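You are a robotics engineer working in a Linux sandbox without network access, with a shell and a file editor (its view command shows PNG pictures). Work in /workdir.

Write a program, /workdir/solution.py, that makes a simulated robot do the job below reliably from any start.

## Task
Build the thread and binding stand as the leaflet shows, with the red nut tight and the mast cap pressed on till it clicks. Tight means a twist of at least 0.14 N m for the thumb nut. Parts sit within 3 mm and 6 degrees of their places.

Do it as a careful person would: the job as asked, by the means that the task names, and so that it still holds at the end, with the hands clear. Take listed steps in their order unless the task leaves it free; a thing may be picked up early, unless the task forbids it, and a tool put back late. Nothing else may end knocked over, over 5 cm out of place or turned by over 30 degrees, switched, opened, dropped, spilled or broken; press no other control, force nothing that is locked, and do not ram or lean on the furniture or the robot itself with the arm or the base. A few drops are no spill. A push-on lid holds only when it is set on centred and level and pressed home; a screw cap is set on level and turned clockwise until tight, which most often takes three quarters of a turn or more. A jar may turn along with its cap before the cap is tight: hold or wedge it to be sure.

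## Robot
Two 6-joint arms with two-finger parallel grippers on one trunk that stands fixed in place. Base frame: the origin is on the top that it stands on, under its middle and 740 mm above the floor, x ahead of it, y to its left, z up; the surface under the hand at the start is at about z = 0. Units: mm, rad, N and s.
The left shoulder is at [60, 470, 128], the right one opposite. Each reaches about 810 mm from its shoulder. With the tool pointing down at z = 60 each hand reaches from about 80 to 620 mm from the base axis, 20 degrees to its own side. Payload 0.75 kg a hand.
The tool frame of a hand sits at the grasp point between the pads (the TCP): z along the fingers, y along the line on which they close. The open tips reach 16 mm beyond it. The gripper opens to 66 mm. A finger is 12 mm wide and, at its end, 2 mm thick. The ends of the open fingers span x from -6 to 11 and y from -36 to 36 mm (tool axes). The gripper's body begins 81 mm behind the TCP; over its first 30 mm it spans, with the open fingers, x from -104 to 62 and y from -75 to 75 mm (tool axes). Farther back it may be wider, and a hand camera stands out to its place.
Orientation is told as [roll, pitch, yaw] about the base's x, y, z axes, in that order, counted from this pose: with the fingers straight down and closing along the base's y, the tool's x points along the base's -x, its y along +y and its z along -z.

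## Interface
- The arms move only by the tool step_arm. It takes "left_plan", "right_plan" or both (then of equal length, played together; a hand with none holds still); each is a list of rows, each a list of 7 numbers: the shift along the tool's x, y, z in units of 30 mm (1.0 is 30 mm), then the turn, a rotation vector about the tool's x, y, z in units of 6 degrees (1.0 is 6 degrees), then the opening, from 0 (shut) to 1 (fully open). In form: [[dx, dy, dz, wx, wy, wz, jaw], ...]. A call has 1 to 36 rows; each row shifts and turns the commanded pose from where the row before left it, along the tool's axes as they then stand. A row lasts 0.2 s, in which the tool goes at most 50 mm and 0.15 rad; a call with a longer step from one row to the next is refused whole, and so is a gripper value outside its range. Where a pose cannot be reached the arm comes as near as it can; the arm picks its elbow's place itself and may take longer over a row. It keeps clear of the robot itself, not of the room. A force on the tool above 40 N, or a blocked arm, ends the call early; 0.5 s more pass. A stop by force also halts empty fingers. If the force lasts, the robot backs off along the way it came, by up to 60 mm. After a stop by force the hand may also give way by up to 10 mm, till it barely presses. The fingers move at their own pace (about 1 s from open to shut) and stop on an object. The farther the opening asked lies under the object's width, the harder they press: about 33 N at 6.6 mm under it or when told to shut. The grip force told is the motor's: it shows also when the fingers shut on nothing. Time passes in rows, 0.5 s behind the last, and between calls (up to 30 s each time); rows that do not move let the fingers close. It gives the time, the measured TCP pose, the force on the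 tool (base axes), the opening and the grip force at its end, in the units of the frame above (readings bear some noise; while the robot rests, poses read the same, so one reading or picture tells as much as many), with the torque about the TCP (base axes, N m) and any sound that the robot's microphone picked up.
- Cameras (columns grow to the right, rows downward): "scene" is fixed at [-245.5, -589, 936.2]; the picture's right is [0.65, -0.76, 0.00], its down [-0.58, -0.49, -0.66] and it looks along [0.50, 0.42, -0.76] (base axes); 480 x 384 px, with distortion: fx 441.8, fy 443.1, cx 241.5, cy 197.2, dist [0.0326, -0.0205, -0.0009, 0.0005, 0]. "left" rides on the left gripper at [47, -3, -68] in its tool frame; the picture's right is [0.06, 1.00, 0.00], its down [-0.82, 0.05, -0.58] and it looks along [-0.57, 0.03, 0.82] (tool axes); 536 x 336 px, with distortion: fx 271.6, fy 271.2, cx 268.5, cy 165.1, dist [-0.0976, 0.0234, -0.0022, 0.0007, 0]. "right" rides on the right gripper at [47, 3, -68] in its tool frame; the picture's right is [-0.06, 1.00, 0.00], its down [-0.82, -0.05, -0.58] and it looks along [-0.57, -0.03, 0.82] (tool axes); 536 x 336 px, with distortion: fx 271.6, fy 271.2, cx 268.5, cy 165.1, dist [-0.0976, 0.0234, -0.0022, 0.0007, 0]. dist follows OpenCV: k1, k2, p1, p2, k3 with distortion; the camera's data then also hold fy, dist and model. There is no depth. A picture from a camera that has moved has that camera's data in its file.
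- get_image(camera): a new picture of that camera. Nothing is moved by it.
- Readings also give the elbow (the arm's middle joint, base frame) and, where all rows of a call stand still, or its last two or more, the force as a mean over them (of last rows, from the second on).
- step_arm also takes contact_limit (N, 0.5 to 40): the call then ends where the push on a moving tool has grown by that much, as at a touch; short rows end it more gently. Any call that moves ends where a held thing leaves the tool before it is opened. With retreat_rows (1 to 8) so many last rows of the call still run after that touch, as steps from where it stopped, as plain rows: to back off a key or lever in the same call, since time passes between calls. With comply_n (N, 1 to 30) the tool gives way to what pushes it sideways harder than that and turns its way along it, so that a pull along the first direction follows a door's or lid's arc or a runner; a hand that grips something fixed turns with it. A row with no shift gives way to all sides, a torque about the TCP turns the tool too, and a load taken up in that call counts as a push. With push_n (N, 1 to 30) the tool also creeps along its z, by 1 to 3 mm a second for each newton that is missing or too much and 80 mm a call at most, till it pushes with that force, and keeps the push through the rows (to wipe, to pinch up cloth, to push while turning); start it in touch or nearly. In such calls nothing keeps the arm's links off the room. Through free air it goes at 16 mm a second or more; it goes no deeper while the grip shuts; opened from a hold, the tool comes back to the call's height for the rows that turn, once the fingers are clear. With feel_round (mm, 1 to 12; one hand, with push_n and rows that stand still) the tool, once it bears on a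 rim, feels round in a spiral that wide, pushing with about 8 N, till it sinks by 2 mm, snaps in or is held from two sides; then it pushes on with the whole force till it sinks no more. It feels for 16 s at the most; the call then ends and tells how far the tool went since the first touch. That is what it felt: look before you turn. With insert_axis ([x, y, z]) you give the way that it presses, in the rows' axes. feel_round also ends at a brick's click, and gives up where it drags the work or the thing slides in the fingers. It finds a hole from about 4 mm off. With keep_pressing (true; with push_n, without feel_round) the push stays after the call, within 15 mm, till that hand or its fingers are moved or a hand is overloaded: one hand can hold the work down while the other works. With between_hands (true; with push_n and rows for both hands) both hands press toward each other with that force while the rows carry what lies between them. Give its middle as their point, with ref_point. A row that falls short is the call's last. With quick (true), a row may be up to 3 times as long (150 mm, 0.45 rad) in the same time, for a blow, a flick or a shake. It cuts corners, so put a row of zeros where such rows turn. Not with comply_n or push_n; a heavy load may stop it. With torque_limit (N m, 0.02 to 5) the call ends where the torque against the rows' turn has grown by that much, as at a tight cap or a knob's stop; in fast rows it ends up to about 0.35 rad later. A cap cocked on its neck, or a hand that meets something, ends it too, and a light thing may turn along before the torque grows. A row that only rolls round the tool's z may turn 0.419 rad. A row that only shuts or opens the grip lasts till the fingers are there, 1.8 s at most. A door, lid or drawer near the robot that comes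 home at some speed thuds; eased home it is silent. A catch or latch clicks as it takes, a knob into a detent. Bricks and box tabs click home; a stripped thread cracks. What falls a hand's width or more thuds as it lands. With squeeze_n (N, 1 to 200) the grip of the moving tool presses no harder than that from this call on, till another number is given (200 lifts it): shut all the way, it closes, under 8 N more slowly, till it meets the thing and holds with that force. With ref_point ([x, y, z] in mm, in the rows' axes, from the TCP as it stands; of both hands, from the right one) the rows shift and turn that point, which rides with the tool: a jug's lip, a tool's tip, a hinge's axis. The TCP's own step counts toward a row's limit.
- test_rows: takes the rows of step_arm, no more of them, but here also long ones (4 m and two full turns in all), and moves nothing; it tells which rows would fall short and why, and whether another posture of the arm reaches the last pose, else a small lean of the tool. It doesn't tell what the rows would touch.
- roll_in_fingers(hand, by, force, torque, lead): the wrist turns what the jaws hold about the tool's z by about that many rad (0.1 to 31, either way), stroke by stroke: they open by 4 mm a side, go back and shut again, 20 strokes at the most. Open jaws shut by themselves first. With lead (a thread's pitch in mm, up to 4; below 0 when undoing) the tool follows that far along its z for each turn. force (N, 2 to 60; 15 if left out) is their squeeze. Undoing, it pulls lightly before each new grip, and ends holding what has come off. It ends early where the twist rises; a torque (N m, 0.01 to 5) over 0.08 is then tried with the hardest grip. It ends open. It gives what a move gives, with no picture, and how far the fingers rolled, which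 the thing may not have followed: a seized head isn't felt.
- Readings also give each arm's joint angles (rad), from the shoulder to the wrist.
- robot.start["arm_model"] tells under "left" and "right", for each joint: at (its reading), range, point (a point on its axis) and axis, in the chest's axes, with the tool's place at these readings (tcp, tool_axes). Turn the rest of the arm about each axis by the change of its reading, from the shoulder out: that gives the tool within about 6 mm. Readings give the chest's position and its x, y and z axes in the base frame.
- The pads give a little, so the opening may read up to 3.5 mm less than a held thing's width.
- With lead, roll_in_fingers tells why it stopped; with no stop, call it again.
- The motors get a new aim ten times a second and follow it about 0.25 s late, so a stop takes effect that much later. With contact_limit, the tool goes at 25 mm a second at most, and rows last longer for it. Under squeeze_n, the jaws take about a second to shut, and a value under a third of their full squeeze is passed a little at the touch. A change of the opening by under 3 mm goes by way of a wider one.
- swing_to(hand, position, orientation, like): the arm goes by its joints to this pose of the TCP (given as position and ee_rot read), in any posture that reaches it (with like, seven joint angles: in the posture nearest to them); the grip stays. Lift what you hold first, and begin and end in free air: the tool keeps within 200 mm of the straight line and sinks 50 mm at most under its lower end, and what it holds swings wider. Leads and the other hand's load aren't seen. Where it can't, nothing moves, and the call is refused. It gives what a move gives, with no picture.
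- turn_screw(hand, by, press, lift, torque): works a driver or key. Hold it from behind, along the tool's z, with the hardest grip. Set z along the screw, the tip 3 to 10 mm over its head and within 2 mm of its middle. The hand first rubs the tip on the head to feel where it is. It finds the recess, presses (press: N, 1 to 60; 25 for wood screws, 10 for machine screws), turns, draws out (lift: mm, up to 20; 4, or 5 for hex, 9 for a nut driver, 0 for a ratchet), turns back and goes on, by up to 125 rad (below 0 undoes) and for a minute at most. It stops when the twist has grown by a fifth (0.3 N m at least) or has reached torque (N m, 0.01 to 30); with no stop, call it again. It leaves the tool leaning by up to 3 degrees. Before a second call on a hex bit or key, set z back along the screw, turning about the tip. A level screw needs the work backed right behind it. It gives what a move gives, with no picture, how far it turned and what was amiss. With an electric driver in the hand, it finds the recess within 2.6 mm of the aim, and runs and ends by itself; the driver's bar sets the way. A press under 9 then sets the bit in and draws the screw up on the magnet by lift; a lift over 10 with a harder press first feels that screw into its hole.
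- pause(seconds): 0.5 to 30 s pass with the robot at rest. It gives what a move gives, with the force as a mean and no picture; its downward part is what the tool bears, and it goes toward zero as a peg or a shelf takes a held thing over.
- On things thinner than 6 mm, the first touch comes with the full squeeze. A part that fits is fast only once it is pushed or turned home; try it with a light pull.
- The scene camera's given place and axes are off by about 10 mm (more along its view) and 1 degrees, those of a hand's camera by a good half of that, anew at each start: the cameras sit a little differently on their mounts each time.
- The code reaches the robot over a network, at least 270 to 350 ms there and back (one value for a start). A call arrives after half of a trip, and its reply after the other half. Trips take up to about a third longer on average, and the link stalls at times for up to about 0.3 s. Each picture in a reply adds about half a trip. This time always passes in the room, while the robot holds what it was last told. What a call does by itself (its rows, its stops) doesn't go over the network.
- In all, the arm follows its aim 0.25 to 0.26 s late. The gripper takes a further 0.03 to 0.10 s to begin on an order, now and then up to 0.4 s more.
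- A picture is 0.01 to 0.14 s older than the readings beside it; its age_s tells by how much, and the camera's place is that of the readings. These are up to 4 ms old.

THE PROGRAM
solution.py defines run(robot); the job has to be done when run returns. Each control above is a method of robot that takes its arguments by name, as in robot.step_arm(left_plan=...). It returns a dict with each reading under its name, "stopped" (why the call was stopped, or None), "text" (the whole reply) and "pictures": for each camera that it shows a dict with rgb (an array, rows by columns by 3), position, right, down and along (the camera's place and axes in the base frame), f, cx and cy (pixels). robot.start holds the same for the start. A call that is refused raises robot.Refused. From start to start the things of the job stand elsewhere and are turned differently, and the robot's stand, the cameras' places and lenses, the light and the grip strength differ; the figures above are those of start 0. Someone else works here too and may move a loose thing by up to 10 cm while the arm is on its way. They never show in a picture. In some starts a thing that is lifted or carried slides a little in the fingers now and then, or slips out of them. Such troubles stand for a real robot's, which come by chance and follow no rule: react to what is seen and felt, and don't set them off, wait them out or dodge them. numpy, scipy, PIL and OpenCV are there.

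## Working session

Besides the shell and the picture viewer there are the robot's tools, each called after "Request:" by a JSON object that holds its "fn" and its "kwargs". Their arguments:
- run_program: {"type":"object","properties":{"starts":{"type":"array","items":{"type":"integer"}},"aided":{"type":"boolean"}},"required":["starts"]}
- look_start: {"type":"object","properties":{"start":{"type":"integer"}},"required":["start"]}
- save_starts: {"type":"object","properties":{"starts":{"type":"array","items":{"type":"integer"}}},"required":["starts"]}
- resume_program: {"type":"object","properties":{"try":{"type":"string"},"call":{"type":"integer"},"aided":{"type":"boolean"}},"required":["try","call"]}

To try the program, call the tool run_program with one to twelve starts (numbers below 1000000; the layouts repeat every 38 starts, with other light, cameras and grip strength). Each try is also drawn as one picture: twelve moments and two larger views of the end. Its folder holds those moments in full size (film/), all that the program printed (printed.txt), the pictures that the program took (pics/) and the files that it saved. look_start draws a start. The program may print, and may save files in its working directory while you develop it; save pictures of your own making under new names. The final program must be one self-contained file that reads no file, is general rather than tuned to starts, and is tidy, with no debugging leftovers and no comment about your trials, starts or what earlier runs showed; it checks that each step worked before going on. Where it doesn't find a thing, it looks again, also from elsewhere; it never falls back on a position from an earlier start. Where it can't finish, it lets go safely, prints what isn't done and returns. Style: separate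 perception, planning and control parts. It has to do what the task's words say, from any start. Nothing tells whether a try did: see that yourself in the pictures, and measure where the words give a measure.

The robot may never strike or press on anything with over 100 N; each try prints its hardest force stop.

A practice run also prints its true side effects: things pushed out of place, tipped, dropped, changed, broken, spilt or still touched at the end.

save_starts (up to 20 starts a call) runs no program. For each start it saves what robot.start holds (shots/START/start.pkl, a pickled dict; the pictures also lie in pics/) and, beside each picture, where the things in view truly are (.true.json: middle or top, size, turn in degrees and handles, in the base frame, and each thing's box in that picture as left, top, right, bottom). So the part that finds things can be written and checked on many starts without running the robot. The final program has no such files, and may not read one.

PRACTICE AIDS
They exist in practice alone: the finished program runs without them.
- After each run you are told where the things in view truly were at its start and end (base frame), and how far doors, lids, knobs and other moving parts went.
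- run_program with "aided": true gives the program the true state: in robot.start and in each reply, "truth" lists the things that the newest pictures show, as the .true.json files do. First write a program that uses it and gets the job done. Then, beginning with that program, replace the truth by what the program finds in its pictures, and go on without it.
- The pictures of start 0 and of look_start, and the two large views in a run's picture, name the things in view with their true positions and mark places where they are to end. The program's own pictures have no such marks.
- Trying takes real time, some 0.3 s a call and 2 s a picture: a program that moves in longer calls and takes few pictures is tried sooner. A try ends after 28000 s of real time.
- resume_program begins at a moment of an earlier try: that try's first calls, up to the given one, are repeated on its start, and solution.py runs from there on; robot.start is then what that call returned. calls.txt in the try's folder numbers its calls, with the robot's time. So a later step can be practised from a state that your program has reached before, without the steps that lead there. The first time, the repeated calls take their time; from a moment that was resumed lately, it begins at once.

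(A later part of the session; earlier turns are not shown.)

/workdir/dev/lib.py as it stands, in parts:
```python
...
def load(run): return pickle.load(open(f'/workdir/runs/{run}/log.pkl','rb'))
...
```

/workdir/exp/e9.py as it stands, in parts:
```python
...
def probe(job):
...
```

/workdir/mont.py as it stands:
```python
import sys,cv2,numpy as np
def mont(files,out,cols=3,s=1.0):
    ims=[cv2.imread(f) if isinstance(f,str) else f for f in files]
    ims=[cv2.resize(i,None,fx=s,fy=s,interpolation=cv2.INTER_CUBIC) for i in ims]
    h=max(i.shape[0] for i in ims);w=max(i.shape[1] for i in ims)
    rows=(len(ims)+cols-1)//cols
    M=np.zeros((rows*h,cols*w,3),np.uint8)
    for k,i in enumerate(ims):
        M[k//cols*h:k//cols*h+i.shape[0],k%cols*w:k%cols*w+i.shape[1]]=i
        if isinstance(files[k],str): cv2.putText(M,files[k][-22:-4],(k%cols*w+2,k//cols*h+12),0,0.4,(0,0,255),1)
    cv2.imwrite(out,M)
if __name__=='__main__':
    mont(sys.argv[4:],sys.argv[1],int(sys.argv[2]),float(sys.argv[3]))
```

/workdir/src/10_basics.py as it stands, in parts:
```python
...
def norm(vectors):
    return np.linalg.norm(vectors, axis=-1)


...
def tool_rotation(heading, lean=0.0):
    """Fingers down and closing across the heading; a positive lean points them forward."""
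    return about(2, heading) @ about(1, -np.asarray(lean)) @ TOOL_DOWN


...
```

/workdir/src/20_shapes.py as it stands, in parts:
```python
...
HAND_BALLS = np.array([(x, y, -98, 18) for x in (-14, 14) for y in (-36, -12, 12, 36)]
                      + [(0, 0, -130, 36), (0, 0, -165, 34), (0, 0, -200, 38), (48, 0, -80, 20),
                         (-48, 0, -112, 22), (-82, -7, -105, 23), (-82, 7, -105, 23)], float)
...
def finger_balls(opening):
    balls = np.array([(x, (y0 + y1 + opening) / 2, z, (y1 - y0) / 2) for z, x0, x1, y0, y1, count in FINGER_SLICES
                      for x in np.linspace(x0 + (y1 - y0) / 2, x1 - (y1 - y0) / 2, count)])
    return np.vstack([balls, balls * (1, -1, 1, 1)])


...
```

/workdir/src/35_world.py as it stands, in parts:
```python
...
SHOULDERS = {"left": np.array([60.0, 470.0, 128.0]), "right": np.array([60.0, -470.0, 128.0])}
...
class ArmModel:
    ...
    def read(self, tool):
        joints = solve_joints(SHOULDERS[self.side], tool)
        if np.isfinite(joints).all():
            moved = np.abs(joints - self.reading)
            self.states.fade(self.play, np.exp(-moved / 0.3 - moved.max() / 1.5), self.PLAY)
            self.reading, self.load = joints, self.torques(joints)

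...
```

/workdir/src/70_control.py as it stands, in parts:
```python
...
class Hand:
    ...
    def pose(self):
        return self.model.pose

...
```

```bash
cd /workdir && cat src/85_skills.py src/90_job.py; cat mk.sh dev/wrap.py exp/e8.py
```

```text
# ======================================================================================
# Control 3: taking, carrying and letting go
# ======================================================================================

def holding_pose(hand, frame):
    """The tool pose that gives the held part this pose, with the least spin."""
    thing = hand.held
    spin = yaw_of(inverse(frame) @ thing.pose)
    if thing.kind in SYMMETRY:
        spin -= wrap(spin, 2 * np.pi / SYMMETRY[thing.kind])
    return frame @ pose(rotation=about(2, spin)) @ inverse(thing.local)


def check_hold(hand):
    """Raises a setback if the fingers have shut on nothing."""
    thing = hand.held
    if hand.model.opening < 0.6 * GRIPS[thing.kind].width - 1.5:
        hand.world.forget(thing)
        hand.held = None
        raise Setback(f"the {thing.kind} is not in the fingers")


def sinking_drag(hand):
    """The upthrust that the joints' friction feigns, read after a free descent."""
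    return np.clip(hand.upthrust, 2, 9)


def sink(hand, depths, upthrust):
    """Goes on down to each depth in turn; False as soon as the hand meets that much upthrust."""
    start = hand.goal
    for depth in depths:
        hand.slide(shifted(start, -depth * UP), 6, free=False, onward=True)
        if hand.upthrust > upthrust:
            return False
    return True


def take(hand, thing, grip):
    """Grips a part where the camera confirms it, and lifts it free."""
    world, lift = hand.world, lift_of(thing)
    hand.jaw = jaw_opening(thing.kind) / FULL_OPENING
    hand.travel(backed(thing.pose @ grip, HOVER))
    seen = hand.look(thing, thing.parent)
    if thing in seen or thing.parent in seen:
        if not np.isfinite(station_merit(working_room(world, hand.side, thing), (thing.pose @ grip)[None], lift, 0)[0]):
            raise Setback(f"there is no room to take the {thing.kind} that way")
        hand.slide(backed(thing.pose @ grip, 20))
        hand.look(thing)
    if thing not in world.things or (thing not in seen and thing.parent not in seen):
        world.forget(thing)
        raise Setback(f"the {thing.kind} is not where it was")
    leeway = np.array([1.5, 2.0, 5.0] if thing.kind in POLES else [2.0, 3.0, 1.8])
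    for attempt in range(4):
        if attempt:
            hand.slide(backed(thing.pose @ grip, 16), 8)
        hand.slide(thing.pose @ grip, 5)
        if (np.abs(to_local(thing.pose @ grip, hand.pose[:3, 3])) < leeway + 0.3 * attempt).all():
            break
    hand.set_jaws(0)
    world.grasp(thing, hand.model, grip)
    hand.held = thing
    check_hold(hand)
    hand.slide(shifted(hand.pose, lift * UP), 8, free=False)
    check_hold(hand)
    hand.look()


def bring_over(hand, target, drop):
    """Carries the held part to `drop` above a target pose; returns the tool pose at the target."""
    thing = hand.held
    merit, tool = best_setting(working_room(hand.world, hand.side, thing, slim=True), thing.kind, inverse(thing.local), target, drop, 0)
    if not np.isfinite(merit):
        raise NoWay(f"the {thing.kind} cannot be set down there as it is held")
    hand.travel(shifted(tool, drop * UP))
    check_hold(hand)
    hand.look()
    return tool


def let_go(hand):
    """Opens the fingers and draws the hand back."""
    thing, hand.held = hand.held, None
    hand.set_jaws(leaving_opening(thing.kind))
    hand.slide(backed(hand.pose, HOVER), 10, free=False)


def set_on_table(hand, spot):
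    thing = hand.held
    bring_over(hand, spot, OVERHEAD)
    hand.slide(holding_pose(hand, shifted(spot, 4 * UP)), 5)
    sink(hand, np.arange(3, 14, 1.6), sinking_drag(hand) + 3)
    thing.hang(None, pose(thing.position * (1, 1, 0), about(2, yaw_of(thing.pose))), resting(thing.kind, 2))
    thing.place = "table"
    let_go(hand)
    hand.look(thing)


# ======================================================================================
# Control 4: fitting a part onto the stand
# ======================================================================================

class Seat:
    """The upright axis that a step's part goes onto: that of a socket, the stud, or the pole that stands there."""

    def __init__(self, world, step):
        self.step, self.base = step, world.one("base")
        self.stack = [thing for thing in world.things if thing.parent is self.base and abs(thing.local[1, 3] - step.y) < 10]
        self.pole = next((thing for thing in self.stack if thing.kind in POLES), None)
        self.axis = self.pole or next(thing for thing in self.stack if thing.kind in dict(FITTINGS))

    def at(self, height):
        return self.axis.pose @ pose((0, 0, height - BASE_TOP))

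    def offset(self, thing):
        """Where a part's underside is: off the axis (x, y) and its height."""
        return to_local(self.at(0), thing.position)

    @property
    def drop(self):
        return self.step.gates[0] - self.step.seat + OVERHEAD


class Fitting:
    """One hand threads its part onto a seat while the other hand's camera watches from the side."""

    def __init__(self, hand, watcher, seat):
        self.hand, self.watcher, self.seat, self.step = hand, watcher, seat, seat.step
        self.world, self.thing = hand.world, hand.held
        self.sights, self.stations, self.drag = [], [], 0.0

    @property
    def height(self):
        return self.seat.offset(self.thing)[2]

    def watch_from_new_side(self):
        """Moves the watcher to where it sees the seat from a direction not used lately."""
        heights = np.linspace(max(self.step.seat + 5, self.step.gates[0] - 60), self.step.gates[0] + 20, 6)
        points = to_world(self.seat.at(0), heights[:, None] * UP)
        subjects = [self.thing, self.seat.base, *self.seat.stack]
        self.watcher.jaw = 1.0
        if self.watcher.go_to_one_of(vantages(self.world, self.watcher.side, points, subjects,
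                                              avoid=self.sights[-2:], keep_off=self.stations, **SIDE_VIEW)):
            sight = (points[0] - self.watcher.model.camera.position) * (1, 1, 0)
            self.sights.append(sight / norm(sight))
        return self.observe()

    def observe(self):
        self.world.disturb(self.seat.base, self.seat.pole)
        return self.watcher.look(self.seat.axis)

    def measure_afresh(self):
        """Doubts what the pictures have told so far, and looks from two more sides."""
        self.seat.base.shake(self.seat.at(0), [1.5, 1.5, 0, 0, 0, 0.003])
        self.seat.axis.shake(self.seat.at(BASE_TOP), [0.2, 0.2, 0, 0, 0, 0] + bool(self.seat.pole) * np.array([0, 0, 0, 0.008, 0.008, 0]))
        self.thing.shake(self.hand.pose @ pose(PAD), [1, 1, 1, 0.01, 0.02, 0.01])
        for _ in range(2):
            self.watch_from_new_side()

    def pose_at(self, height, offset=(0, 0)):
        return holding_pose(self.hand, self.seat.at(height) @ pose((*offset, 0)))

    def line_up(self):
        """Holds the part over the seat and measures both from two sides."""
        tool = bring_over(self.hand, self.seat.at(self.step.seat), self.seat.drop)
        self.stations = [tool, backed(tool, HOVER)]
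        self.hand.slide(self.pose_at(self.step.gates[0] + 14), 6)
        for _ in range(2):
            self.watch_from_new_side()
            note('lined', self.seat.offset(self.thing) - (0, 0, self.step.gates[0]), (inverse(self.seat.at(0)) @ self.thing.pose)[:2, 2] * 57)

    def hover_at(self, height, offset, run_up, free):
        """Comes down to a height with a run-up, again if the joints stuck and left the part off its aim."""
        for attempt in range(3 if free else 1):
            if attempt or self.height < height + run_up - 4:
                self.hand.slide(self.pose_at(height + run_up, offset), 7, free=False)
            self.hand.slide(self.pose_at(height, offset), 4, free)
            self.drag = sinking_drag(self.hand) if free else self.drag
            miss = self.seat.offset(self.thing) - (*offset, height)
            if norm(miss[:2]) < self.step.slack + 0.2 * attempt and abs(miss[2]) < 2:
                break

    def lower(self, end):
        """Lowers the part, in short steps wherever it may catch, till something bears it or it is past the end."""
        top, first = self.height, self.step.gates[0]
        if top > first - 3:
            if not sink(self.hand, top - first + np.arange(0.5, 6, 1.6), self.drag + 3):
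                return
        top = height = self.height
        depths = []
        while height > end:
            height -= np.clip(min(abs(height - mark) for mark in (*self.step.gates[1:], self.step.seat) if mark < height + 9) - 1, 2.5, 14)
            depths.append(top - height)
        sink(self.hand, depths, self.drag + 4.5)

    def thread(self):
        """Pecks lightly wherever the part catches, till it is down on its seat."""
        step = self.step
        beliefs = {gate: HoleBelief(step.slack) for gate in step.gates}
        catch = step.gates[0]
        for attempt in range(30):
            outside = catch == step.gates[0]
            self.hover_at(catch + 2.5, beliefs[catch].best() if catch in beliefs else (0, 0), 12 if outside else 6, outside)
            self.lower(step.seat + 6 if step.kind == "roll" else step.seat - 7)
            check_hold(self.hand)
            self.observe()
            note('down', step.kind, self.seat.offset(self.thing), (inverse(self.seat.at(0)) @ self.thing.pose)[:2, 2] * 57, self.hand.upthrust)
            if self.height < step.seat + (7.5 if step.kind == "roll" else 2.5):
                return
            catch = next((gate for gate in step.gates if abs(self.height - gate) < 3), min(self.height, step.gates[0]))
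            if catch in beliefs:
                beliefs[catch].missed_at(self.seat.offset(self.thing)[:2])
            if attempt % 6 == 3:
                self.hand.slide(self.pose_at(catch + (14 if catch == step.gates[0] else 6)), 7, free=False)
                self.measure_afresh()
                beliefs = {gate: HoleBelief(step.slack) for gate in step.gates}
        raise Setback(f"the {step.kind} does not slip on")

    def leave(self):
        """Lets go, and checks that the part sits on its seat."""
        thing, seat = self.thing, self.seat
        spin = yaw_of(inverse(seat.base.pose) @ thing.pose)
        spin = wrap(spin, 2 * np.pi / SYMMETRY[thing.kind]) if thing.kind in SYMMETRY else 0.0
        local = pose(to_local(seat.base.pose, seat.at(self.step.seat)[:3, 3]), about(2, spin))
        thing.hang(seat.base, local, [0.3, 0.3, 0.2 if thing.kind in POLES else 1.0, 0.012, 0.012, 0.03])
        thing.place = "stand"
        let_go(self.hand)
        seen = self.observe()
        note('placed', thing.kind, thing in seen, thing.local[:3, 3], thing.local[:2, 2] * 57)

    def carry_out(self):
        self.line_up()
        self.thread()
        self.leave()


# ======================================================================================
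# The job
# ======================================================================================

class Job:
    ATTEMPTS = 8

    def __init__(self, robot):
        self.world = World(robot.start)
        self.hands = {side: Hand(robot, self.world, side) for side in SHOULDERS}
        self.done = 0

    def rest(self, hand):
        tool = view_pose(hand.side, *REST_VIEW)
        if gap_between(hand.pose, tool)[0] > 30:
            hand.travel(tool)

    def candidates(self, kind):
        things = [thing for thing in self.world.all(kind, "table", "rack") if thing.evidence > 1.2 or thing.place == "rack"]
        return things[:COUNTS.get(kind, 1)]

    def look_at(self, spot, avoid=()):
        """Looks down at a spot on the table with the nearer hand that can; returns the direction of its sight."""
        points = np.array([(x, y, 15) for x in (-50, 0, 50) for y in (-50, 0, 50)]) + spot * (1, 1, 0)
        for side in sorted(SHOULDERS, key=lambda side: norm(SHOULDERS[side] - spot)):
            hand = self.hands[side]
            self.rest(self.hands[OTHER[side]])
            hand.jaw = 1.0
            if hand.go_to_one_of(vantages(self.world, side, points, (), avoid=avoid, **TOP_VIEW)):
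                hand.look()
                sight = (spot - hand.model.camera.position) * (1, 1, 0)
                return [sight / norm(sight)]
        return []

    def search(self, kind):
        """Looks for a part round where it was last seen, then all over the table; checks each find from a second side."""
        centre = self.world.last_seen.get(kind, np.array([300.0, 0, 0]))
        grid = [np.array([x, y, 0.0]) for x in (110, 330, 550) for y in range(-620, 600, 190)]
        checked = []
        for spot in [None, centre, *sorted(grid, key=lambda spot: norm(spot - centre))]:
            sights = [] if spot is None else self.look_at(spot)
            for thing in self.world.all(kind, "table"):
                if thing not in checked and not self.candidates(kind):
                    checked.append(thing)
                    self.look_at(thing.position, sights)
            if self.candidates(kind):
                return
        raise Setback(f"no {kind} is found")

    def fetch(self, seat):
        """Takes a part for the seat, by way of the table if one hand cannot do it; returns the hand."""
        world, target, kind = self.world, seat.at(seat.step.seat), seat.step.kind
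        if not self.candidates(kind):
            self.search(kind)
        things = self.candidates(kind)
        carries = [plan_carry(world, thing, thing.pose, target, seat.drop) for thing in things]
        carry, spot = max(filter(None, carries), key=lambda option: option.merit, default=None), None
        if not carry:
            relay = next(filter(None, (plan_relay(world, thing, target, seat.drop) for thing in things)), None)
            if not relay:
                raise Setback(f"the {kind} is out of reach")
            carry, spot = relay
        note('carry', carry.side, carry.merit, carry.thing.position, carry.grip[2, 3], tilt_of(carry.grip @ pose(rotation=TOOL_DOWN)) * 57, spot is not None and spot[:2, 3])
        hand = self.hands[carry.side]
        self.rest(self.hands[OTHER[carry.side]])
        take(hand, carry.thing, carry.grip)
        if spot is None:
            return hand
        set_on_table(hand, spot)
        return self.fetch(seat)

    def mount(self, step):
        seat = Seat(self.world, step)
        hand = next((hand for hand in self.hands.values() if hand.held), None) or self.fetch(seat)
        watcher = self.hands[OTHER[hand.side]]
        self.rest(watcher)
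        Fitting(hand, watcher, seat).carry_out()

    def put_aside(self, hand):
        for spot in free_spots(self.world, hand.held):
            with suppress(NoWay):
                return set_on_table(hand, spot)

    def recover(self, step):
        """Frees the hands after a setback; a part is put down to be taken anew, only a pole stays in the hand."""
        seat = Seat(self.world, step)
        for hand in self.hands.values():
            if hand.held:
                hand.play(hand.still(4))
                check_hold(hand)
                offset = seat.offset(hand.held)
                if norm(offset[:2]) < 15 and offset[2] < step.gates[0] + 10:
                    hand.slide(holding_pose(hand, seat.at(step.gates[0] + OVERHEAD)), 6, free=False)
                if hand.held.kind not in POLES:
                    self.rest(self.hands[OTHER[hand.side]])
                    self.put_aside(hand)

    def carry_out(self, step):
        for _ in range(self.ATTEMPTS):
            try:
                return self.mount(step)
            except Setback as setback:
                trouble = setback
                note('SETBACK', setback)
            try:
                self.recover(step)
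            except Setback as setback:
                note('SETBACK in recovery', setback)
        raise trouble
#!/bin/bash
# mk.sh experiment until [run checkpoint]: builds solution.py for development
cd /workdir; cat src/[0-9]*.py dev/wrap.py exp/tools.py exp/$1.py > solution.py
echo "UNTIL=$2" >> solution.py
if [ -n "$3" ]; then echo "RESUME=('$3','$4')" >> solution.py; grep "CHECKPOINT $4 " runs/$3/trace.txt; else echo "RESUME=None" >> solution.py; fi
python -m py_compile solution.py


# ---- development wrapper: logs calls, saves checkpoints, resumes ----
import pickle, sys, time, types, traceback
np.set_printoptions(precision=2, suppress=True, linewidth=200)
class _Un(pickle.Unpickler):
    def find_class(s, m, n): return globals()[n] if m == 'sol' else super().find_class(m, n)
    def persistent_load(s, k): return _REC[0] if k == 'robot' else SHAPES[k]
class _Pk(pickle.Pickler):
    def persistent_id(s, o):
        if isinstance(o, Rec): return 'robot'
        if isinstance(o, Shape): return next((k for k, v in SHAPES.items() if v is o), None)
_REC = [None]
class Rec:
    def __init__(s, robot, n=0):
        s.r, s.n, s.start, s.Refused = robot, n, robot.start, robot.Refused; _REC[0] = s
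        s.f = open('calls.pkl', 'wb'); s.t = open('trace.txt', 'w'); s.put('start', {}, robot.start)
    def put(s, name, kw, r):
        pickle.dump((s.n, name, kw, r), s.f); s.f.flush()
    def __getattr__(s, name):
        def call(**kw):
            s.n += 1
            try: r = getattr(s.r, name)(**kw)
            except s.Refused as e: s.put(name, kw, {'refused': str(e)}); note('REFUSED', name, e); raise
            s.put(name, kw, r); return r
        return call
def note(*a):
    r = _REC[0]; print(r.n, *[round(float(x), 3) if isinstance(x, (float, np.floating)) else x for x in a], file=r.t, flush=True)
def checkpoint(job, name):
    m = sys.modules.setdefault('sol', types.ModuleType('sol'))
    for k, v in list(globals().items()):
        if isinstance(v, type) and v.__module__ in (globals().get('__name__'), 'builtins', 'sol') and k[0] != '_' and v.__qualname__ == k:
            v.__module__ = 'sol'; setattr(m, k, v)
    _Pk(open('ck_%s.pkl' % name, 'wb')).dump((_REC[0].n, job)); note('CHECKPOINT', name, 'cpu', time.process_time())
def restore(run, name):
    n, job = _Un(open('/workdir/runs/%s/ck_%s.pkl' % (run, name), 'rb')).load()
    if _REC[0]: _REC[0].n = n
    return job
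def which(robot):
    k=np.r_[robot.start['left_position'],robot.start['right_position']]
    return min(range(38),key=lambda s:(lambda d:norm(np.r_[d['left_position'],d['right_position']]-k))(pickle.load(open(f'/workdir/shots/{s}/start.pkl','rb'))))
def run(robot):
    robot=Rec(robot)
    try:
        if RESUME: job=restore(*RESUME)
        else:
            job=Job(robot); job.start=which(robot); survey(job.world,list(job.hands.values())); checkpoint(job,'0'); note('start',job.start,job.world.walls,[(k,[round(t.evidence,1) for t in job.world.all(k)]) for k in SHAPES if job.world.all(k)])
        for i in UNTIL[job.start]:
            if i<job.done: continue
            note('=====',i,STEPS[i].kind); job.carry_out(STEPS[i]); job.done=i+1; checkpoint(job,str(job.done))
    except Exception as e: note('CRASH',traceback.format_exc()); print('crash',repr(e)[:100])
```

```bash
cd /workdir && cat exp/e9.py exp/tools.py exp/e7.py dev/lib.py dev/edit.py tr.sh; ls dev exp runs | head -120
```

```text
exec(open('/workdir/exp/e8.py').read().split('def run')[0])
def probe(job):
    h=job.hands['right']; S=SHOULDERS['right']
    def test(spot,heading,lean,z0=190):
        T=pose((*spot,z0),tool_rotation(heading,np.radians(lean))); rows=[]; c=h.command
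        for nxt in [*blend(c,T,2)]+[shifted(T,-d*UP) for d in range(10,z0-5,10)]:
            s=inverse(c)@nxt; rows.append([*(s[:3,3]/30).tolist(),*(turn_vector(s[:3,:3])/ROW_TURN).tolist(),0.7]); c=nxt
        try: r=h.robot.test_rows(right_plan=rows); note('PROBE',np.round(spot),round(np.degrees(heading)),lean,r['text'].replace('\n','|')[:700])
        except Exception as e: note('PROBE refused',e)
    for r in (110,130,150,175,200):
        for hd in (0,60,90,130,165,-90):
            for lean in (0,-15,-30,20): test(S[:2]+r*np.array([np.cos(.3),np.sin(.3)]),.3+np.radians(hd),lean)
    for spot in ((70,0),(100,0),(130,0),(70,-80),(100,-80),(30,-120)):
        for hd in (0,90,180): test(np.array(spot),np.radians(hd),0)
def nut(job):
    seat=Seat(job.world,STEPS[15]); hand=job.fetch(seat); watcher=job.hands[OTHER[hand.side]]; job.rest(watcher)
    F=Fitting(hand,watcher,seat); F.line_up(); F.hover_at(99.5,(0,0),12,True); F.lower(80); F.observe(); note('nut',seat.offset(F.thing),hand.upthrust,hand.pose[:3,3])
    job.F=F; checkpoint(job,'nut')
    for by in (3,6.3,12,31,31,31):
        r=hand.take_in(hand.robot.roll_in_fingers(hand=hand.side,by=by,lead=1.25,torque=0.25)); note('ROLL',r['text'].replace('\n','|')[-900:],[k for k in r if k[:4] not in ('left','righ')])
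        if F.thing.parent is not seat.base: F.thing.pass_to(seat.base,[.3,.3,.3,.01,.01,.01]); F.thing.place='stand'; hand.held=None
        F.thing.shake(seat.at(90),[.5,.5,3,.02,.02,0]); seen=F.observe(); note('nut',F.thing in seen,seat.offset(F.thing),hand.pose[:3,3])
        if 'twist' in r['text'] and seat.offset(F.thing)[2]<87: break
def cap(job):
    seat=Seat(job.world,STEPS[18]); hand=job.fetch(seat); watcher=job.hands[OTHER[hand.side]]; job.rest(watcher)
    F=Fitting(hand,watcher,seat); F.line_up(); F.thread(); job.F=F; checkpoint(job,'cap')
    for i in range(10):
        sink(hand,[2],99); F.observe(); note('cap',seat.offset(F.thing),hand.upthrust,hand.pose[:3,3],[k for k in hand.reply if k[:4] not in ('left','righ')])
        if hand.upthrust>32 or 'click' in hand.reply['text']: break
    hand.slide(hand.pose,free=False); F.leave()
def run(robot):
    robot=Rec(robot)
    try:
        if RESUME: job=restore(*RESUME)
        else:
            job=Job(robot); job.start=which(robot)
            if job.start==2:
                for h in job.hands.values(): leave_start(h)
                return probe(job)
            survey(job.world,list(job.hands.values())); checkpoint(job,'0')
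        for i in UNTIL[job.start]:
            if i<job.done: continue
            note('=====',i,STEPS[i].kind); {15:nut,18:cap}.get(i,lambda j:j.carry_out(STEPS[i]))(job); job.done=i+1; checkpoint(job,str(job.done))
    except Exception as e: note('CRASH',traceback.format_exc()); print('crash',repr(e)[:100])
_follow=Hand.follow
def follow(self,postures,free=True,onward=False):
    q0=self.model.joints; b=self.bias.copy(); _follow(self,postures,free,onward); e=self.model.joints-postures[-1]
    d=self.pose[:3,3]-forward(self.model.shoulder,postures[-1])[:3,3]
    pickle.dump((self.side,q0,np.array(postures),self.sense.copy(),b,self.model.load,e,free and (self.held.kind if self.held else 'none')),open('moves.pkl','ab'))
    note('   move',self.side,len(postures),'err',d,'F',self.reply[self.side+'_ft_force'],self.model.opening)
Hand.follow=follow
def look(self,*subjects):
    p=self.picture(); seen=self.world.absorb(p,subjects); n=_REC[0].n
    cv2.imwrite('o_%03d.jpg'%n,show(p,2)); held=[(t.kind,t.local[:3,3],t.local[:2,2]*57) for t in self.world.things if t.place=='hand']
    note('   look',self.side,len(seen),'failed',[k for f,ok,k in p.fits if not ok and k[:3]!='new'],[k for f,ok,k in p.fits if ok and k[:3]=='new'],*(held[0] if held else ()))
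    return seen
Hand.look=look
_ti=Hand.take_in
def take_in(self,r):
    odd=[l for l in r['text'].split('\n') if l.split(':')[0] not in r and l.strip()]
    if odd or r['stopped']: note('  TEXT',r['stopped'],'|'.join(odd)[:500])
    return _ti(self,r)
Hand.take_in=take_in
def overlay(pic,fits,k=2):
    im=cv2.resize(np.clip(pic.image,0,255).astype(np.uint8)[...,::-1],None,fx=k,fy=k,interpolation=cv2.INTER_CUBIC)
    for f,ok,label in fits:
        if not len(f.local): continue
        U=pic.project(to_world(f.frame,f.local))
        for u in U[::2]: cv2.circle(im,tuple(((u+.5)*k*16-8).astype(int)),12,(255,0,255) if ok else (0,0,255),-1,cv2.LINE_AA,4)
        cv2.putText(im,label,tuple((U.mean(0)*k+[8,-8]).astype(int)),0,.5,(255,0,0),1)
    return im
def show(pic,k=1): return overlay(pic,[(f,ok,'%s %.2f %.0f'%(n,f.support,f.surprise)) for f,ok,n in pic.fits if ok or n[:3]!='new'],k)
def run(robot):
    robot=Rec(robot)
    if RESUME: job=restore(*RESUME)
    else:
        job=Job(robot); survey(job.world,list(job.hands.values())); checkpoint(job,'0')
    while job.done<UNTIL:
        note('=====',job.done,STEPS[job.done].kind); job.carry_out(STEPS[job.done]); job.done+=1; checkpoint(job,str(job.done))
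import glob,pickle,json,sys,time
sys.path.insert(0,'/workdir')
for f in sorted(glob.glob('/workdir/src/[0-9]*.py')): exec(compile(open(f).read(),f,'exec'))
from mont import mont
np.set_printoptions(precision=2,suppress=True,linewidth=200)
KIND={'spool pin':'pin','cone plate':'plate','foam ring':'foam','cone holder':'holder','blue thread cone':'blue cone','yellow thread cone':'yellow cone','felt brake ring':'felt','reel disc':'disc','small binding roll':'roll','brass collar':'collar','square mast':'mast','guide arm':'guide'}
def truth(s): return [(KIND[t['name']],np.array([*t['centre'][:2],t['foot_top_z'][0]]),np.radians(t['yaw']+90)) for t in json.load(open(f'/workdir/shots/{s%38}/pics/000_scene.true.json'))['things']]
def load(run): return pickle.load(open(f'/workdir/runs/{run}/log.pkl','rb'))
def overlay(pic,fits,k=2):
    im=cv2.resize(np.clip(pic.image,0,255).astype(np.uint8)[...,::-1],None,fx=k,fy=k,interpolation=cv2.INTER_CUBIC)
    for c in cv2.findContours(pic.blocked,cv2.RETR_LIST,cv2.CHAIN_APPROX_NONE)[0]: cv2.polylines(im,[c*k],True,(0,200,0))
    for f,ok,label in fits:
        if not len(f.local): continue
        U=pic.project(to_world(f.frame,f.local))
        for u in U: cv2.circle(im,tuple(((u+.5)*k*16-8).astype(int)),9,(255,0,255) if ok else (0,0,255),-1,cv2.LINE_AA,4)
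        cv2.putText(im,label,tuple((U.mean(0)*k+[8,-8]).astype(int)),0,.4,(255,0,0),1)
    return im
def pics_of(log):
    out=[]
    for r in log:
        if 'left_opening' in r and 'right_opening' in r: last=r
        for h,d in r['pictures'].items():
            if h!='scene': out.append(Picture(h,d,last[h+'_opening'],arm_at(last,OTHER[h])))
    return out
def show(pic,k=1): return overlay(pic,[(f,ok,'%s %.2f %.0f'%(n,f.support,f.surprise)) for f,ok,n in pic.fits],k)
def stream(path):
    f=open(path,'rb')
    while 1:
        try: yield pickle.load(f)
        except EOFError: return
def calls(run): return stream(f'/workdir/runs/{run}/calls.pkl')
class Replay:
    """Gives back a run's recorded replies in order."""
    class Refused(Exception): pass
    def __init__(s,run):
        s.it=calls(run); s.start=next(s.it)[3]; s.n=0
    def __getattr__(s,name):
        def call(**kw):
            n,nm,k,r=next(s.it); s.n=n; assert nm==name,(n,nm,name); return r
        return call

def arm_at(r,side):
    c,rad=arm_balls(link_frames(SHOULDERS[side],solve_joints(SHOULDERS[side],tool_reading(r,side))),np.vstack([HAND_BALLS,finger_balls(66)])); return Balls(c[0],rad)
def survey_log(run):
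    import os
    if os.path.exists(f'/workdir/runs/{run}/log.pkl'): return load(run)
    return [r for n,nm,k,r in calls(run) if n<=39]
import re
def sub(f,a,b,n=1):
    p='/workdir/src/'+f; s=open(p).read(); assert s.count(a)>=1,(f,a); assert n==0 or s.count(a)==n,(f,a,s.count(a)); open(p,'w').write(s.replace(a,b))
def between(f,a,b,new):
    p='/workdir/src/'+f; s=open(p).read(); i=s.index(a); j=s.index(b,i) if b else len(s); open(p,'w').write(s[:i]+new+s[j:])
#!/bin/bash
# tr.sh run : short trace
grep -v '   move\|   look\|^[0-9]* lined\|CHECKP' /workdir/runs/$1/trace.txt | cut -c1-${2:-230} | awk '{k=$0; sub(/^[0-9]+ /,"",k); if(k!=p) print; p=k}'
dev:
ba4.pkl
c.py
cal.pkl
ed.py
edit.py
geo.py
kin.py
lib.py
m.py
mask_left.npy
mask_right.npy
par.sh
sv.py
wrap.py
z.py

exp:
e1.py
e2.py
e3.py
e4.py
e5.py
e6.py
e7.py
e8.py
e9.py
mini.py
small.py
survey.py
tools.py

runs:
002_start1
004_start0
005_start0
006_start0
007_start1
007_start15
007_start27
007_start29
008_start10
008_start13
008_start14
008_start2
008_start20
008_start24
008_start3
008_start30
008_start34
008_start37
008_start6
008_start9
009_start0
009_start1
010_start0
010_start1
011_start0
012_start0
013_start0
014_start0
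015_start0
016_start0
017_start0
017_start1
018_start0
018_start1
018_start2
018_start3
019_start0
019_start1
019_start13
019_start3
019_start4
019_start5
019_start7
019_start9
020_start0
020_start13
020_start2
020_start4
020_start5
020_start6
020_start7
```

```bash
cd /workdir && python - <<'E'
import pickle
d=pickle.load(open('/tmp/probe.pkl','rb'))
print(len(d)); 
for r in d: print(r)
E
grep PROBE runs/020_start2/trace.txt | sed -n '1p;5p;30p' | cut -c1-900
```

```text
120
(165, -437, 17, 0, [12, 13, 14, 15, 16, 17, 18, 19, 20], "the arm would meet the robot's body")
(165, -437, 17, -15, [12, 13, 14, 15, 16, 17, 18, 19, 20], "the arm would meet the robot's body")
(165, -437, 17, -30, [12, 13, 14, 15, 16, 17, 18, 19, 20], "the arm would meet the robot's body")
(165, -437, 17, 20, [11, 12, 13, 14, 15, 16, 17, 18, 19, 20], "the arm would meet the robot's body")
(165, -437, 77, 0, [11, 12, 13, 14, 15, 16, 17, 18, 19, 20], "the arm would meet the robot's body")
(165, -437, 77, -15, [11, 12, 13, 14, 15, 16, 17, 18, 19, 20], "the arm would meet the robot's body")
(165, -437, 77, -30, [11, 12, 13, 14, 15, 16, 17, 18, 19, 20], "the arm would meet the robot's body")
(165, -437, 77, 20, [11, 12, 13, 14, 15, 16, 17, 18, 19, 20], "the arm would meet the robot's body")
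(165, -437, 107, 0, [11, 12, 13, 14, 15, 16, 17, 18, 19, 20], "the arm would meet the robot's body")
(165, -437, 107, -15, [11, 12, 13, 14, 15, 16, 17, 18, 19, 20], "the arm would meet the robot's body")
(165, -437, 107, -30, [10, 11, 12, 13, 14, 15, 16, 17, 18, 19, 20], "the arm would meet the robot's body")
(165, -437, 107, 20, [11, 12, 13, 14, 15, 16, 17, 18, 19, 20], "the arm would meet the robot's body")
(165, -437, 147, 0, [11, 12, 13, 14, 15, 16, 17, 18, 19, 20], "the arm would meet the robot's body")
(165, -437, 147, -15, [11, 12, 13, 14, 15, 16, 17, 18, 19, 20], "the arm would meet the robot's body")
(165, -437, 147, -30, [8, 9, 10, 11, 12, 13, 14, 15, 16, 17, 18, 19, 20], "the arm would meet the robot's body")
(165, -437, 147, 20, [11, 12, 13, 14, 15, 16, 17, 18, 19, 20], "the arm would meet the robot's body")
(165, -437, 182, 0, [11, 12, 13, 14, 15, 16, 17, 18, 19, 20], "the arm would meet the robot's body")
(165, -437, 182, -15, [10, 11, 12, 13, 14, 15, 16, 17, 18, 19, 20], "the arm would meet the robot's body")
(165, -437, 182, -30, [8, 9, 10, 11, 12, 13, 14, 15, 16, 17, 18, 19, 20], "the arm would meet the robot's body")
(165, -437, 182, 20, [11, 12, 13, 14, 15, 16, 17, 18, 19, 20], "the arm would meet the robot's body")
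(165, -437, -73, 0, [11, 12, 13, 14, 15, 16, 17, 18, 19, 20], "the arm would meet the robot's body")
(165, -437, -73, -15, [11, 12, 13, 14, 15, 16, 17, 18, 19, 20], "the arm would meet the robot's body")
(165, -437, -73, -30, [11, 12, 13, 14, 15, 16, 17, 18, 19, 20], "the arm would meet the robot's body")
(165, -437, -73, 20, [11, 12, 13, 14, 15, 16, 17, 18, 19, 20], "the arm would meet the robot's body")
(184, -432, 17, 0, [17, 18, 19, 20], "the arm would meet the robot's body")
(184, -432, 17, -15, [], '')
(184, -432, 17, -30, [14, 15], "the arm would meet the robot's body")
(184, -432, 17, 20, [14, 15, 16, 17, 18, 19, 20], "the arm would meet the robot's body")
(184, -432, 77, 0, [12, 13, 14, 15, 16, 17, 18, 19, 20], "the arm would meet the robot's body")
(184, -432, 77, -15, [12, 13, 14, 15, 16, 17, 18, 19, 20], "the arm would meet the robot's body")
(184, -432, 77, -30, [12, 13, 14, 15, 16, 17, 18, 19, 20], "the arm would meet the robot's body")
(184, -432, 77, 20, [11, 12, 13, 14, 15, 16, 17, 18, 19, 20], "the arm would meet the robot's body")
(184, -432, 107, 0, [11, 12, 13, 14, 15, 16, 17, 18, 19, 20], "the arm would meet the robot's body")
(184, -432, 107, -15, [12, 13, 14, 15, 16, 17, 18, 19, 20], "the arm would meet the robot's body")
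(184, -432, 107, -30, [12, 13, 14, 15, 16, 17, 18, 19, 20], "the arm would meet the robot's body")
(184, -432, 107, 20, [11, 12, 13, 14, 15, 16, 17, 18, 19, 20], "the arm would meet the robot's body")
(184, -432, 147, 0, [12, 13, 14, 15, 16, 17, 18, 19, 20], "the arm would meet the robot's body")
(184, -432, 147, -15, [12, 13, 14, 15, 16, 17, 18, 19, 20], "the arm would meet the robot's body")
(184, -432, 147, -30, [10, 11, 12, 13, 14, 15, 16, 17, 18, 19, 20], "the arm would meet the robot's body")
(184, -432, 147, 20, [12, 13, 14, 15, 16, 17, 18, 19, 20], "the arm would meet the robot's body")
(184, -432, 182, 0, [15, 16, 17, 18, 19, 20], "the arm would meet the robot's body")
(184, -432, 182, -15, [11, 12, 13, 14, 15, 16, 17, 18, 19, 20], "the arm would meet the robot's body")
(184, -432, 182, -30, [8, 9, 10, 11, 12, 13, 14, 15, 16, 17, 18, 19, 20], "the arm would meet the robot's body")
(184, -432, 182, 20, [], '')
(184, -432, -73, 0, [12, 13, 14, 15, 16, 17, 18, 19, 20], "the arm would meet the robot's body")
(184, -432, -73, -15, [12, 13, 14, 15, 16, 17, 18, 19, 20], "the arm would meet the robot's body")
(184, -432, -73, -30, [12, 13, 14, 15, 16, 17, 18, 19, 20], "the arm would meet the robot's body")
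(184, -432, -73, 20, [11, 12, 13, 14, 15, 16, 17, 18, 19, 20], "the arm would meet the robot's body")
(203, -426, 17, 0, [20], "the arm would meet the robot's body")
(203, -426, 17, -15, [], '')
(203, -426, 17, -30, [], '')
(203, -426, 17, 20, [17, 18, 19, 20], "the arm would meet the robot's body")
(203, -426, 77, 0, [12, 13, 14, 15, 16, 17, 18, 19, 20], "the arm would meet the robot's body")
(203, -426, 77, -15, [12, 13, 14, 15, 16, 17, 18, 19, 20], "the arm would meet the robot's body")
(203, -426, 77, -30, [12, 13, 14, 15, 16, 17, 18, 19, 20], "the arm would meet the robot's body")
(203, -426, 77, 20, [12, 13, 14, 15, 16, 17, 18, 19, 20], "the arm would meet the robot's body")
(203, -426, 107, 0, [12, 13, 14, 15, 16, 17, 18, 19, 20], "the arm would meet the robot's body")
(203, -426, 107, -15, [12, 13, 14, 15, 16, 17, 18, 19, 20], "the arm would meet the robot's body")
(203, -426, 107, -30, [12, 13, 14, 15, 16, 17, 18, 19, 20], "the arm would meet the robot's body")
(203, -426, 107, 20, [12, 13, 14, 15, 16, 17, 18, 19, 20], "the arm would meet the robot's body")
(203, -426, 147, 0, [15, 16, 17, 18, 19, 20], "the arm would meet the robot's body")
(203, -426, 147, -15, [14, 15, 16, 17, 18, 19, 20], "the arm would meet the robot's body")
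(203, -426, 147, -30, [14, 15, 16, 17, 18, 19, 20], "the arm would meet the robot's body")
(203, -426, 147, 20, [17, 18, 19, 20], "the arm would meet the robot's body")
(203, -426, 182, 0, [19, 20], "the arm would meet the robot's body")
(203, -426, 182, -15, [13, 14, 15, 16, 17, 18, 19, 20], "the arm would meet the robot's body")
(203, -426, 182, -30, [9, 10, 11, 12, 13, 14, 15, 16, 17, 18, 19, 20], "the arm would meet the robot's body")
(203, -426, 182, 20, [], '')
(203, -426, -73, 0, [12, 13, 14, 15, 16, 17, 18, 19, 20], "the arm would meet the robot's body")
(203, -426, -73, -15, [12, 13, 14, 15, 16, 17, 18, 19, 20], "the arm would meet the robot's body")
(203, -426, -73, -30, [12, 13, 14, 15, 16, 17, 18, 19, 20], "the arm would meet the robot's body")
(203, -426, -73, 20, [12, 13, 14, 15, 16, 17, 18, 19, 20], "the arm would meet the robot's body")
(227, -418, 17, 0, [], '')
(227, -418, 17, -15, [], '')
(227, -418, 17, -30, [], '')
(227, -418, 17, 20, [18, 19, 20], "the arm would meet the robot's body")
(227, -418, 77, 0, [17, 18, 19, 20], "the arm would meet the robot's body")
(227, -418, 77, -15, [], '')
(227, -418, 77, -30, [], '')
(227, -418, 77, 20, [15, 16, 17, 18, 19, 20], "the arm would meet the robot's body")
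(227, -418, 107, 0, [19, 20], "the arm would meet the robot's body")
(227, -418, 107, -15, [19, 20], "the arm would meet the robot's body")
(227, -418, 107, -30, [18, 19, 20], "the arm would meet the robot's body")
(227, -418, 107, 20, [20], "the arm would meet the robot's body")
(227, -418, 147, 0, [], '')
(227, -418, 147, -15, [17, 18, 19, 20], "the arm would meet the robot's body")
(227, -418, 147, -30, [15, 16, 17, 18, 19, 20], "the arm would meet the robot's body")
(227, -418, 147, 20, [], '')
(227, -418, 182, 0, [], '')
(227, -418, 182, -15, [16, 17, 18, 19, 20], "the arm would meet the robot's body")
(227, -418, 182, -30, [13, 14, 15, 16, 17, 18, 19, 20], "the arm would meet the robot's body")
(227, -418, 182, 20, [], '')
(227, -418, -73, 0, [18, 19, 20], "the arm would meet the robot's body")
(227, -418, -73, -15, [19, 20], "the arm would meet the robot's body")
(227, -418, -73, -30, [19, 20], "the arm would meet the robot's body")
(227, -418, -73, 20, [18, 19, 20], "the arm would meet the robot's body")
(251, -411, 17, 0, [], '')
(251, -411, 17, -15, [], '')
(251, -411, 17, -30, [], '')
(251, -411, 17, 20, [19, 20], "the arm would meet the robot's body")
(251, -411, 77, 0, [], '')
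(251, -411, 77, -15, [], '')
(251, -411, 77, -30, [], '')
(251, -411, 77, 20, [], '')
(251, -411, 107, 0, [], '')
(251, -411, 107, -15, [], '')
(251, -411, 107, -30, [], '')
(251, -411, 107, 20, [], '')
(251, -411, 147, 0, [], '')
(251, -411, 147, -15, [], '')
(251, -411, 147, -30, [19, 20], "the arm would meet the robot's body")
(251, -411, 147, 20, [], '')
(251, -411, 182, 0, [], '')
(251, -411, 182, -15, [19, 20], "the arm would meet the robot's body")
(251, -411, 182, -30, [14, 15, 16, 17, 18, 19, 20], "the arm would meet the robot's body")
(251, -411, 182, 20, [], '')
(251, -411, -73, 0, [], '')
(251, -411, -73, -15, [], '')
(251, -411, -73, -30, [], '')
(251, -411, -73, 20, [], '')
7 PROBE [ 165. -437.] 17 0 right hand would fall short: row 12, 13, 14, 15, 16, 17, 18, 19, 20 (row 12: the arm would meet the robot's body; short by 12.0 mm and 0.0 rad; no clear posture reaches the last pose from here)
11 PROBE [ 165. -437.] 77 0 right hand would fall short: row 11, 12, 13, 14, 15, 16, 17, 18, 19, 20 (row 11: the arm would meet the robot's body; short by 4.0 mm and 0.0 rad; no clear posture reaches the last pose from here)
36 PROBE [ 184. -432.] 77 -15 right hand would fall short: row 12, 13, 14, 15, 16, 17, 18, 19, 20 (row 12: the arm would meet the robot's body; short by 11.0 mm and 0.0 rad; no clear posture reaches the last pose from here)
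```

```bash
cd /workdir && cat > /tmp/fitko.py <<'E'
exec(open('/workdir/dev/lib.py').read())
from scipy.optimize import differential_evolution
d=pickle.load(open('/tmp/probe.pkl','rb'))
S=SHOULDERS['right']*(1,1,0)
T=[];B=[]
for x,y,h,l,bad,why in d:
    for n in range(2,21):
        if bad and n>bad[0]: break
        T.append(pose((x,y,210-10*n),tool_rotation(np.radians(h),np.radians(l)))); B.append(n in bad)
T=np.array(T);B=np.array(B); print(len(B),B.sum())
balls=np.vstack([HAND_BALLS,finger_balls(46)]); nh=len(HAND_BALLS)
C=np.einsum('kij,nj->kni',T[:,:3,:3],balls[:,:3])+T[:,None,:3,3]-S
rr=np.hypot(C[...,0],C[...,1]); Z=C[...,2]
def cyl(rr,Z,r,h): 
    a=rr-r;b=Z-h
    return np.where((a<0)&(b<0),np.maximum(a,b),np.hypot(np.maximum(a,0),np.maximum(b,0)))
def gap(p):
    r1,h1,r2,h2,ef,eh=p
    g=np.minimum(cyl(rr,Z,r1,h1),cyl(rr,Z,r2,h2))-balls[:,3]-np.r_[[eh]*nh,[ef]*(len(balls)-nh)]
    return g.min(1)
def cost(p):
    g=gap(p); return (np.maximum(g[B]+1,0)**2).sum()*8+(np.maximum(-g[~B]+1,0)**2).sum()
r=differential_evolution(cost,[(60,170),(0,60),(40,140),(40,160),(0,40),(0,40)],seed=1,maxiter=60,popsize=10); g=gap(r.x)
print(r.x,r.fun,np.percentile(g[B],[0,10,50,90,100]),np.percentile(g[~B],[0,1,3,10]))
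# capsule model for the hand
def capgap(p):
    r1,h1,r2,h2,rf,zf,rh,zh,cx,cz,cr,wy=p
    pts=[(0,s*wy,zf-t,rf) for t in np.linspace(0,80,5) for s in (-1,1)]+[(0,0,zh-t,rh) for t in np.linspace(0,100,5)]+[(cx,0,cz,cr)]
    pts=np.array(pts); C=np.einsum('kij,nj->kni',T[:,:3,:3],pts[:,:3])+T[:,None,:3,3]-S
    rr=np.hypot(C[...,0],C[...,1]); Z=C[...,2]
    return (np.minimum(cyl(rr,Z,r1,h1),cyl(rr,Z,r2,h2))-pts[:,3]).min(1)
def cost2(p):
    g=capgap(p); return (np.maximum(g[B]+1,0)**2).sum()*4+(np.maximum(-g[~B]+1,0)**2).sum()
r=differential_evolution(cost2,[(60,170),(0,60),(40,140),(40,160),(0,50),(-40,20),(20,80),(-140,-50),(-110,60),(-140,-40),(10,70),(0,50)],seed=1,maxiter=120,popsize=10); g=capgap(r.x)
print(r.x,r.fun,np.percentile(g[B],[0,10,50,90,100]),np.percentile(g[~B],[0,1,3,10]))
E
time python /tmp/fitko.py; python - <<'E'
exec(open('/workdir/dev/lib.py').read())
# how near do things come to the shoulders / post
out=[]
for s in range(38):
    for f in glob.glob(f'/workdir/shots/{s}/pics/*.true.json'):
        for t in json.load(open(f))['things']:
            c=np.array(t['centre'][:2]); r=min(norm(c-S[:2]) for S in SHOULDERS.values())
            if r<185 or norm(c)<170: out.append((s,t['name'],int(c[0]),int(c[1]),int(r),int(norm(c))))
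for o in sorted(set(out)): print(o)
E
```

```text
1698 86
[ 73.31  31.24 112.64 102.13   2.48   0.  ] 23968.350827122544 [-31.03 -19.6  -10.27   2.04  25.34] [-23.37 -12.52  -8.63   1.6 ]
[  98.07   60.     87.33  101.61   50.    -39.59   80.   -132.24  -68.62  -96.55   27.17   27.89] 9312.800809440672 [-22.03 -16.71  -7.45   3.69  15.29] [-19.06  -7.45  -2.72   6.89]
(0, 'blue thread cone', 193, 402, 149, 445)
(0, 'foam ring', 142, -346, 148, 374)
(1, 'felt brake ring', 137, -362, 132, 387)
(2, 'blue thread cone', 76, 325, 145, 333)
(2, 'cone holder', 152, -1, 477, 152)
(2, 'foam ring', 91, 75, 396, 117)
(2, 'small binding roll', 226, -461, 166, 513)
(3, 'cone holder', 190, -460, 130, 497)
(4, 'cone holder', 88, -88, 383, 124)
(4, 'cone holder', 126, -314, 169, 338)
(5, 'foam ring', 91, -83, 388, 123)
(5, 'yellow thread cone', 217, 378, 181, 435)
(6, 'felt brake ring', 235, -499, 177, 551)
(7, 'cone holder', 108, 14, 458, 108)
(7, 'cone holder', 115, -72, 401, 135)
(8, 'foam ring', 127, 112, 364, 169)
(9, 'cone holder', 128, 18, 457, 129)
(9, 'foam ring', 91, -53, 418, 105)
(10, 'foam ring', 104, -93, 379, 139)
(10, 'foam ring', 144, 17, 460, 145)
(10, 'reel disc', 217, -419, 165, 471)
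(11, 'foam ring', 37, -98, 372, 104)
(11, 'foam ring', 103, 9, 463, 103)
(12, 'cone holder', 97, -104, 367, 142)
(13, 'cone holder', 149, -77, 402, 167)
(14, 'small binding roll', 244, -482, 184, 540)
(15, 'cone holder', 123, -352, 133, 372)
(15, 'cone plate', 73, 309, 161, 317)
(16, 'foam ring', 84, 107, 363, 136)
(17, 'cone plate', 73, 138, 332, 156)
(17, 'reel disc', 224, -414, 173, 470)
(18, 'brass collar', 217, -409, 168, 463)
(18, 'foam ring', 157, 7, 473, 157)
(19, 'brass collar', 164, -379, 138, 412)
(19, 'foam ring', 158, -54, 427, 166)
(20, 'blue thread cone', 166, 360, 152, 396)
(20, 'cone holder', 119, -60, 414, 133)
(20, 'felt brake ring', 223, -447, 164, 499)
(21, 'blue thread cone', 203, 418, 152, 464)
(21, 'cone holder', 120, -74, 400, 140)
(21, 'foam ring', 134, 324, 163, 350)
(21, 'small binding roll', 113, -344, 136, 362)
(22, 'cone plate', 136, 2, 474, 136)
(24, 'cone holder', 219, -425, 165, 478)
(24, 'foam ring', 135, -28, 448, 137)
(25, 'brass collar', 46, -159, 311, 165)
(25, 'foam ring', 95, 117, 354, 150)
(26, 'foam ring', 125, 33, 441, 129)
(26, 'yellow thread cone', 127, 312, 171, 336)
(27, 'blue thread cone', 152, 323, 173, 356)
(27, 'cone holder', 83, -120, 350, 145)
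(27, 'cone plate', 228, 457, 168, 510)
(28, 'brass collar', 97, -352, 123, 365)
(28, 'felt brake ring', 243, -468, 183, 527)
(28, 'foam ring', 164, 326, 177, 364)
(29, 'cone holder', 209, -460, 149, 505)
(30, 'cone holder', 90, -97, 374, 132)
(31, 'brass collar', 130, -52, 423, 140)
(32, 'foam ring', 99, 74, 397, 123)
(32, 'reel disc', 54, -290, 180, 294)
(34, 'blue thread cone', 55, 329, 141, 333)
(34, 'cone holder', 140, 70, 407, 156)
(34, 'foam ring', 111, -119, 354, 162)
(34, 'reel disc', 236, -433, 179, 493)
(35, 'blue thread cone', 209, 469, 149, 513)
(36, 'blue thread cone', 170, 341, 169, 381)
(36, 'foam ring', 104, 113, 359, 153)
(36, 'foam ring', 139, -42, 435, 145)
(37, 'blue thread cone', 234, 513, 179, 563)
(37, 'foam ring', 105, 314, 162, 331)
real	5m10.193s
user	5m5.506s
sys	0m8.705s
```

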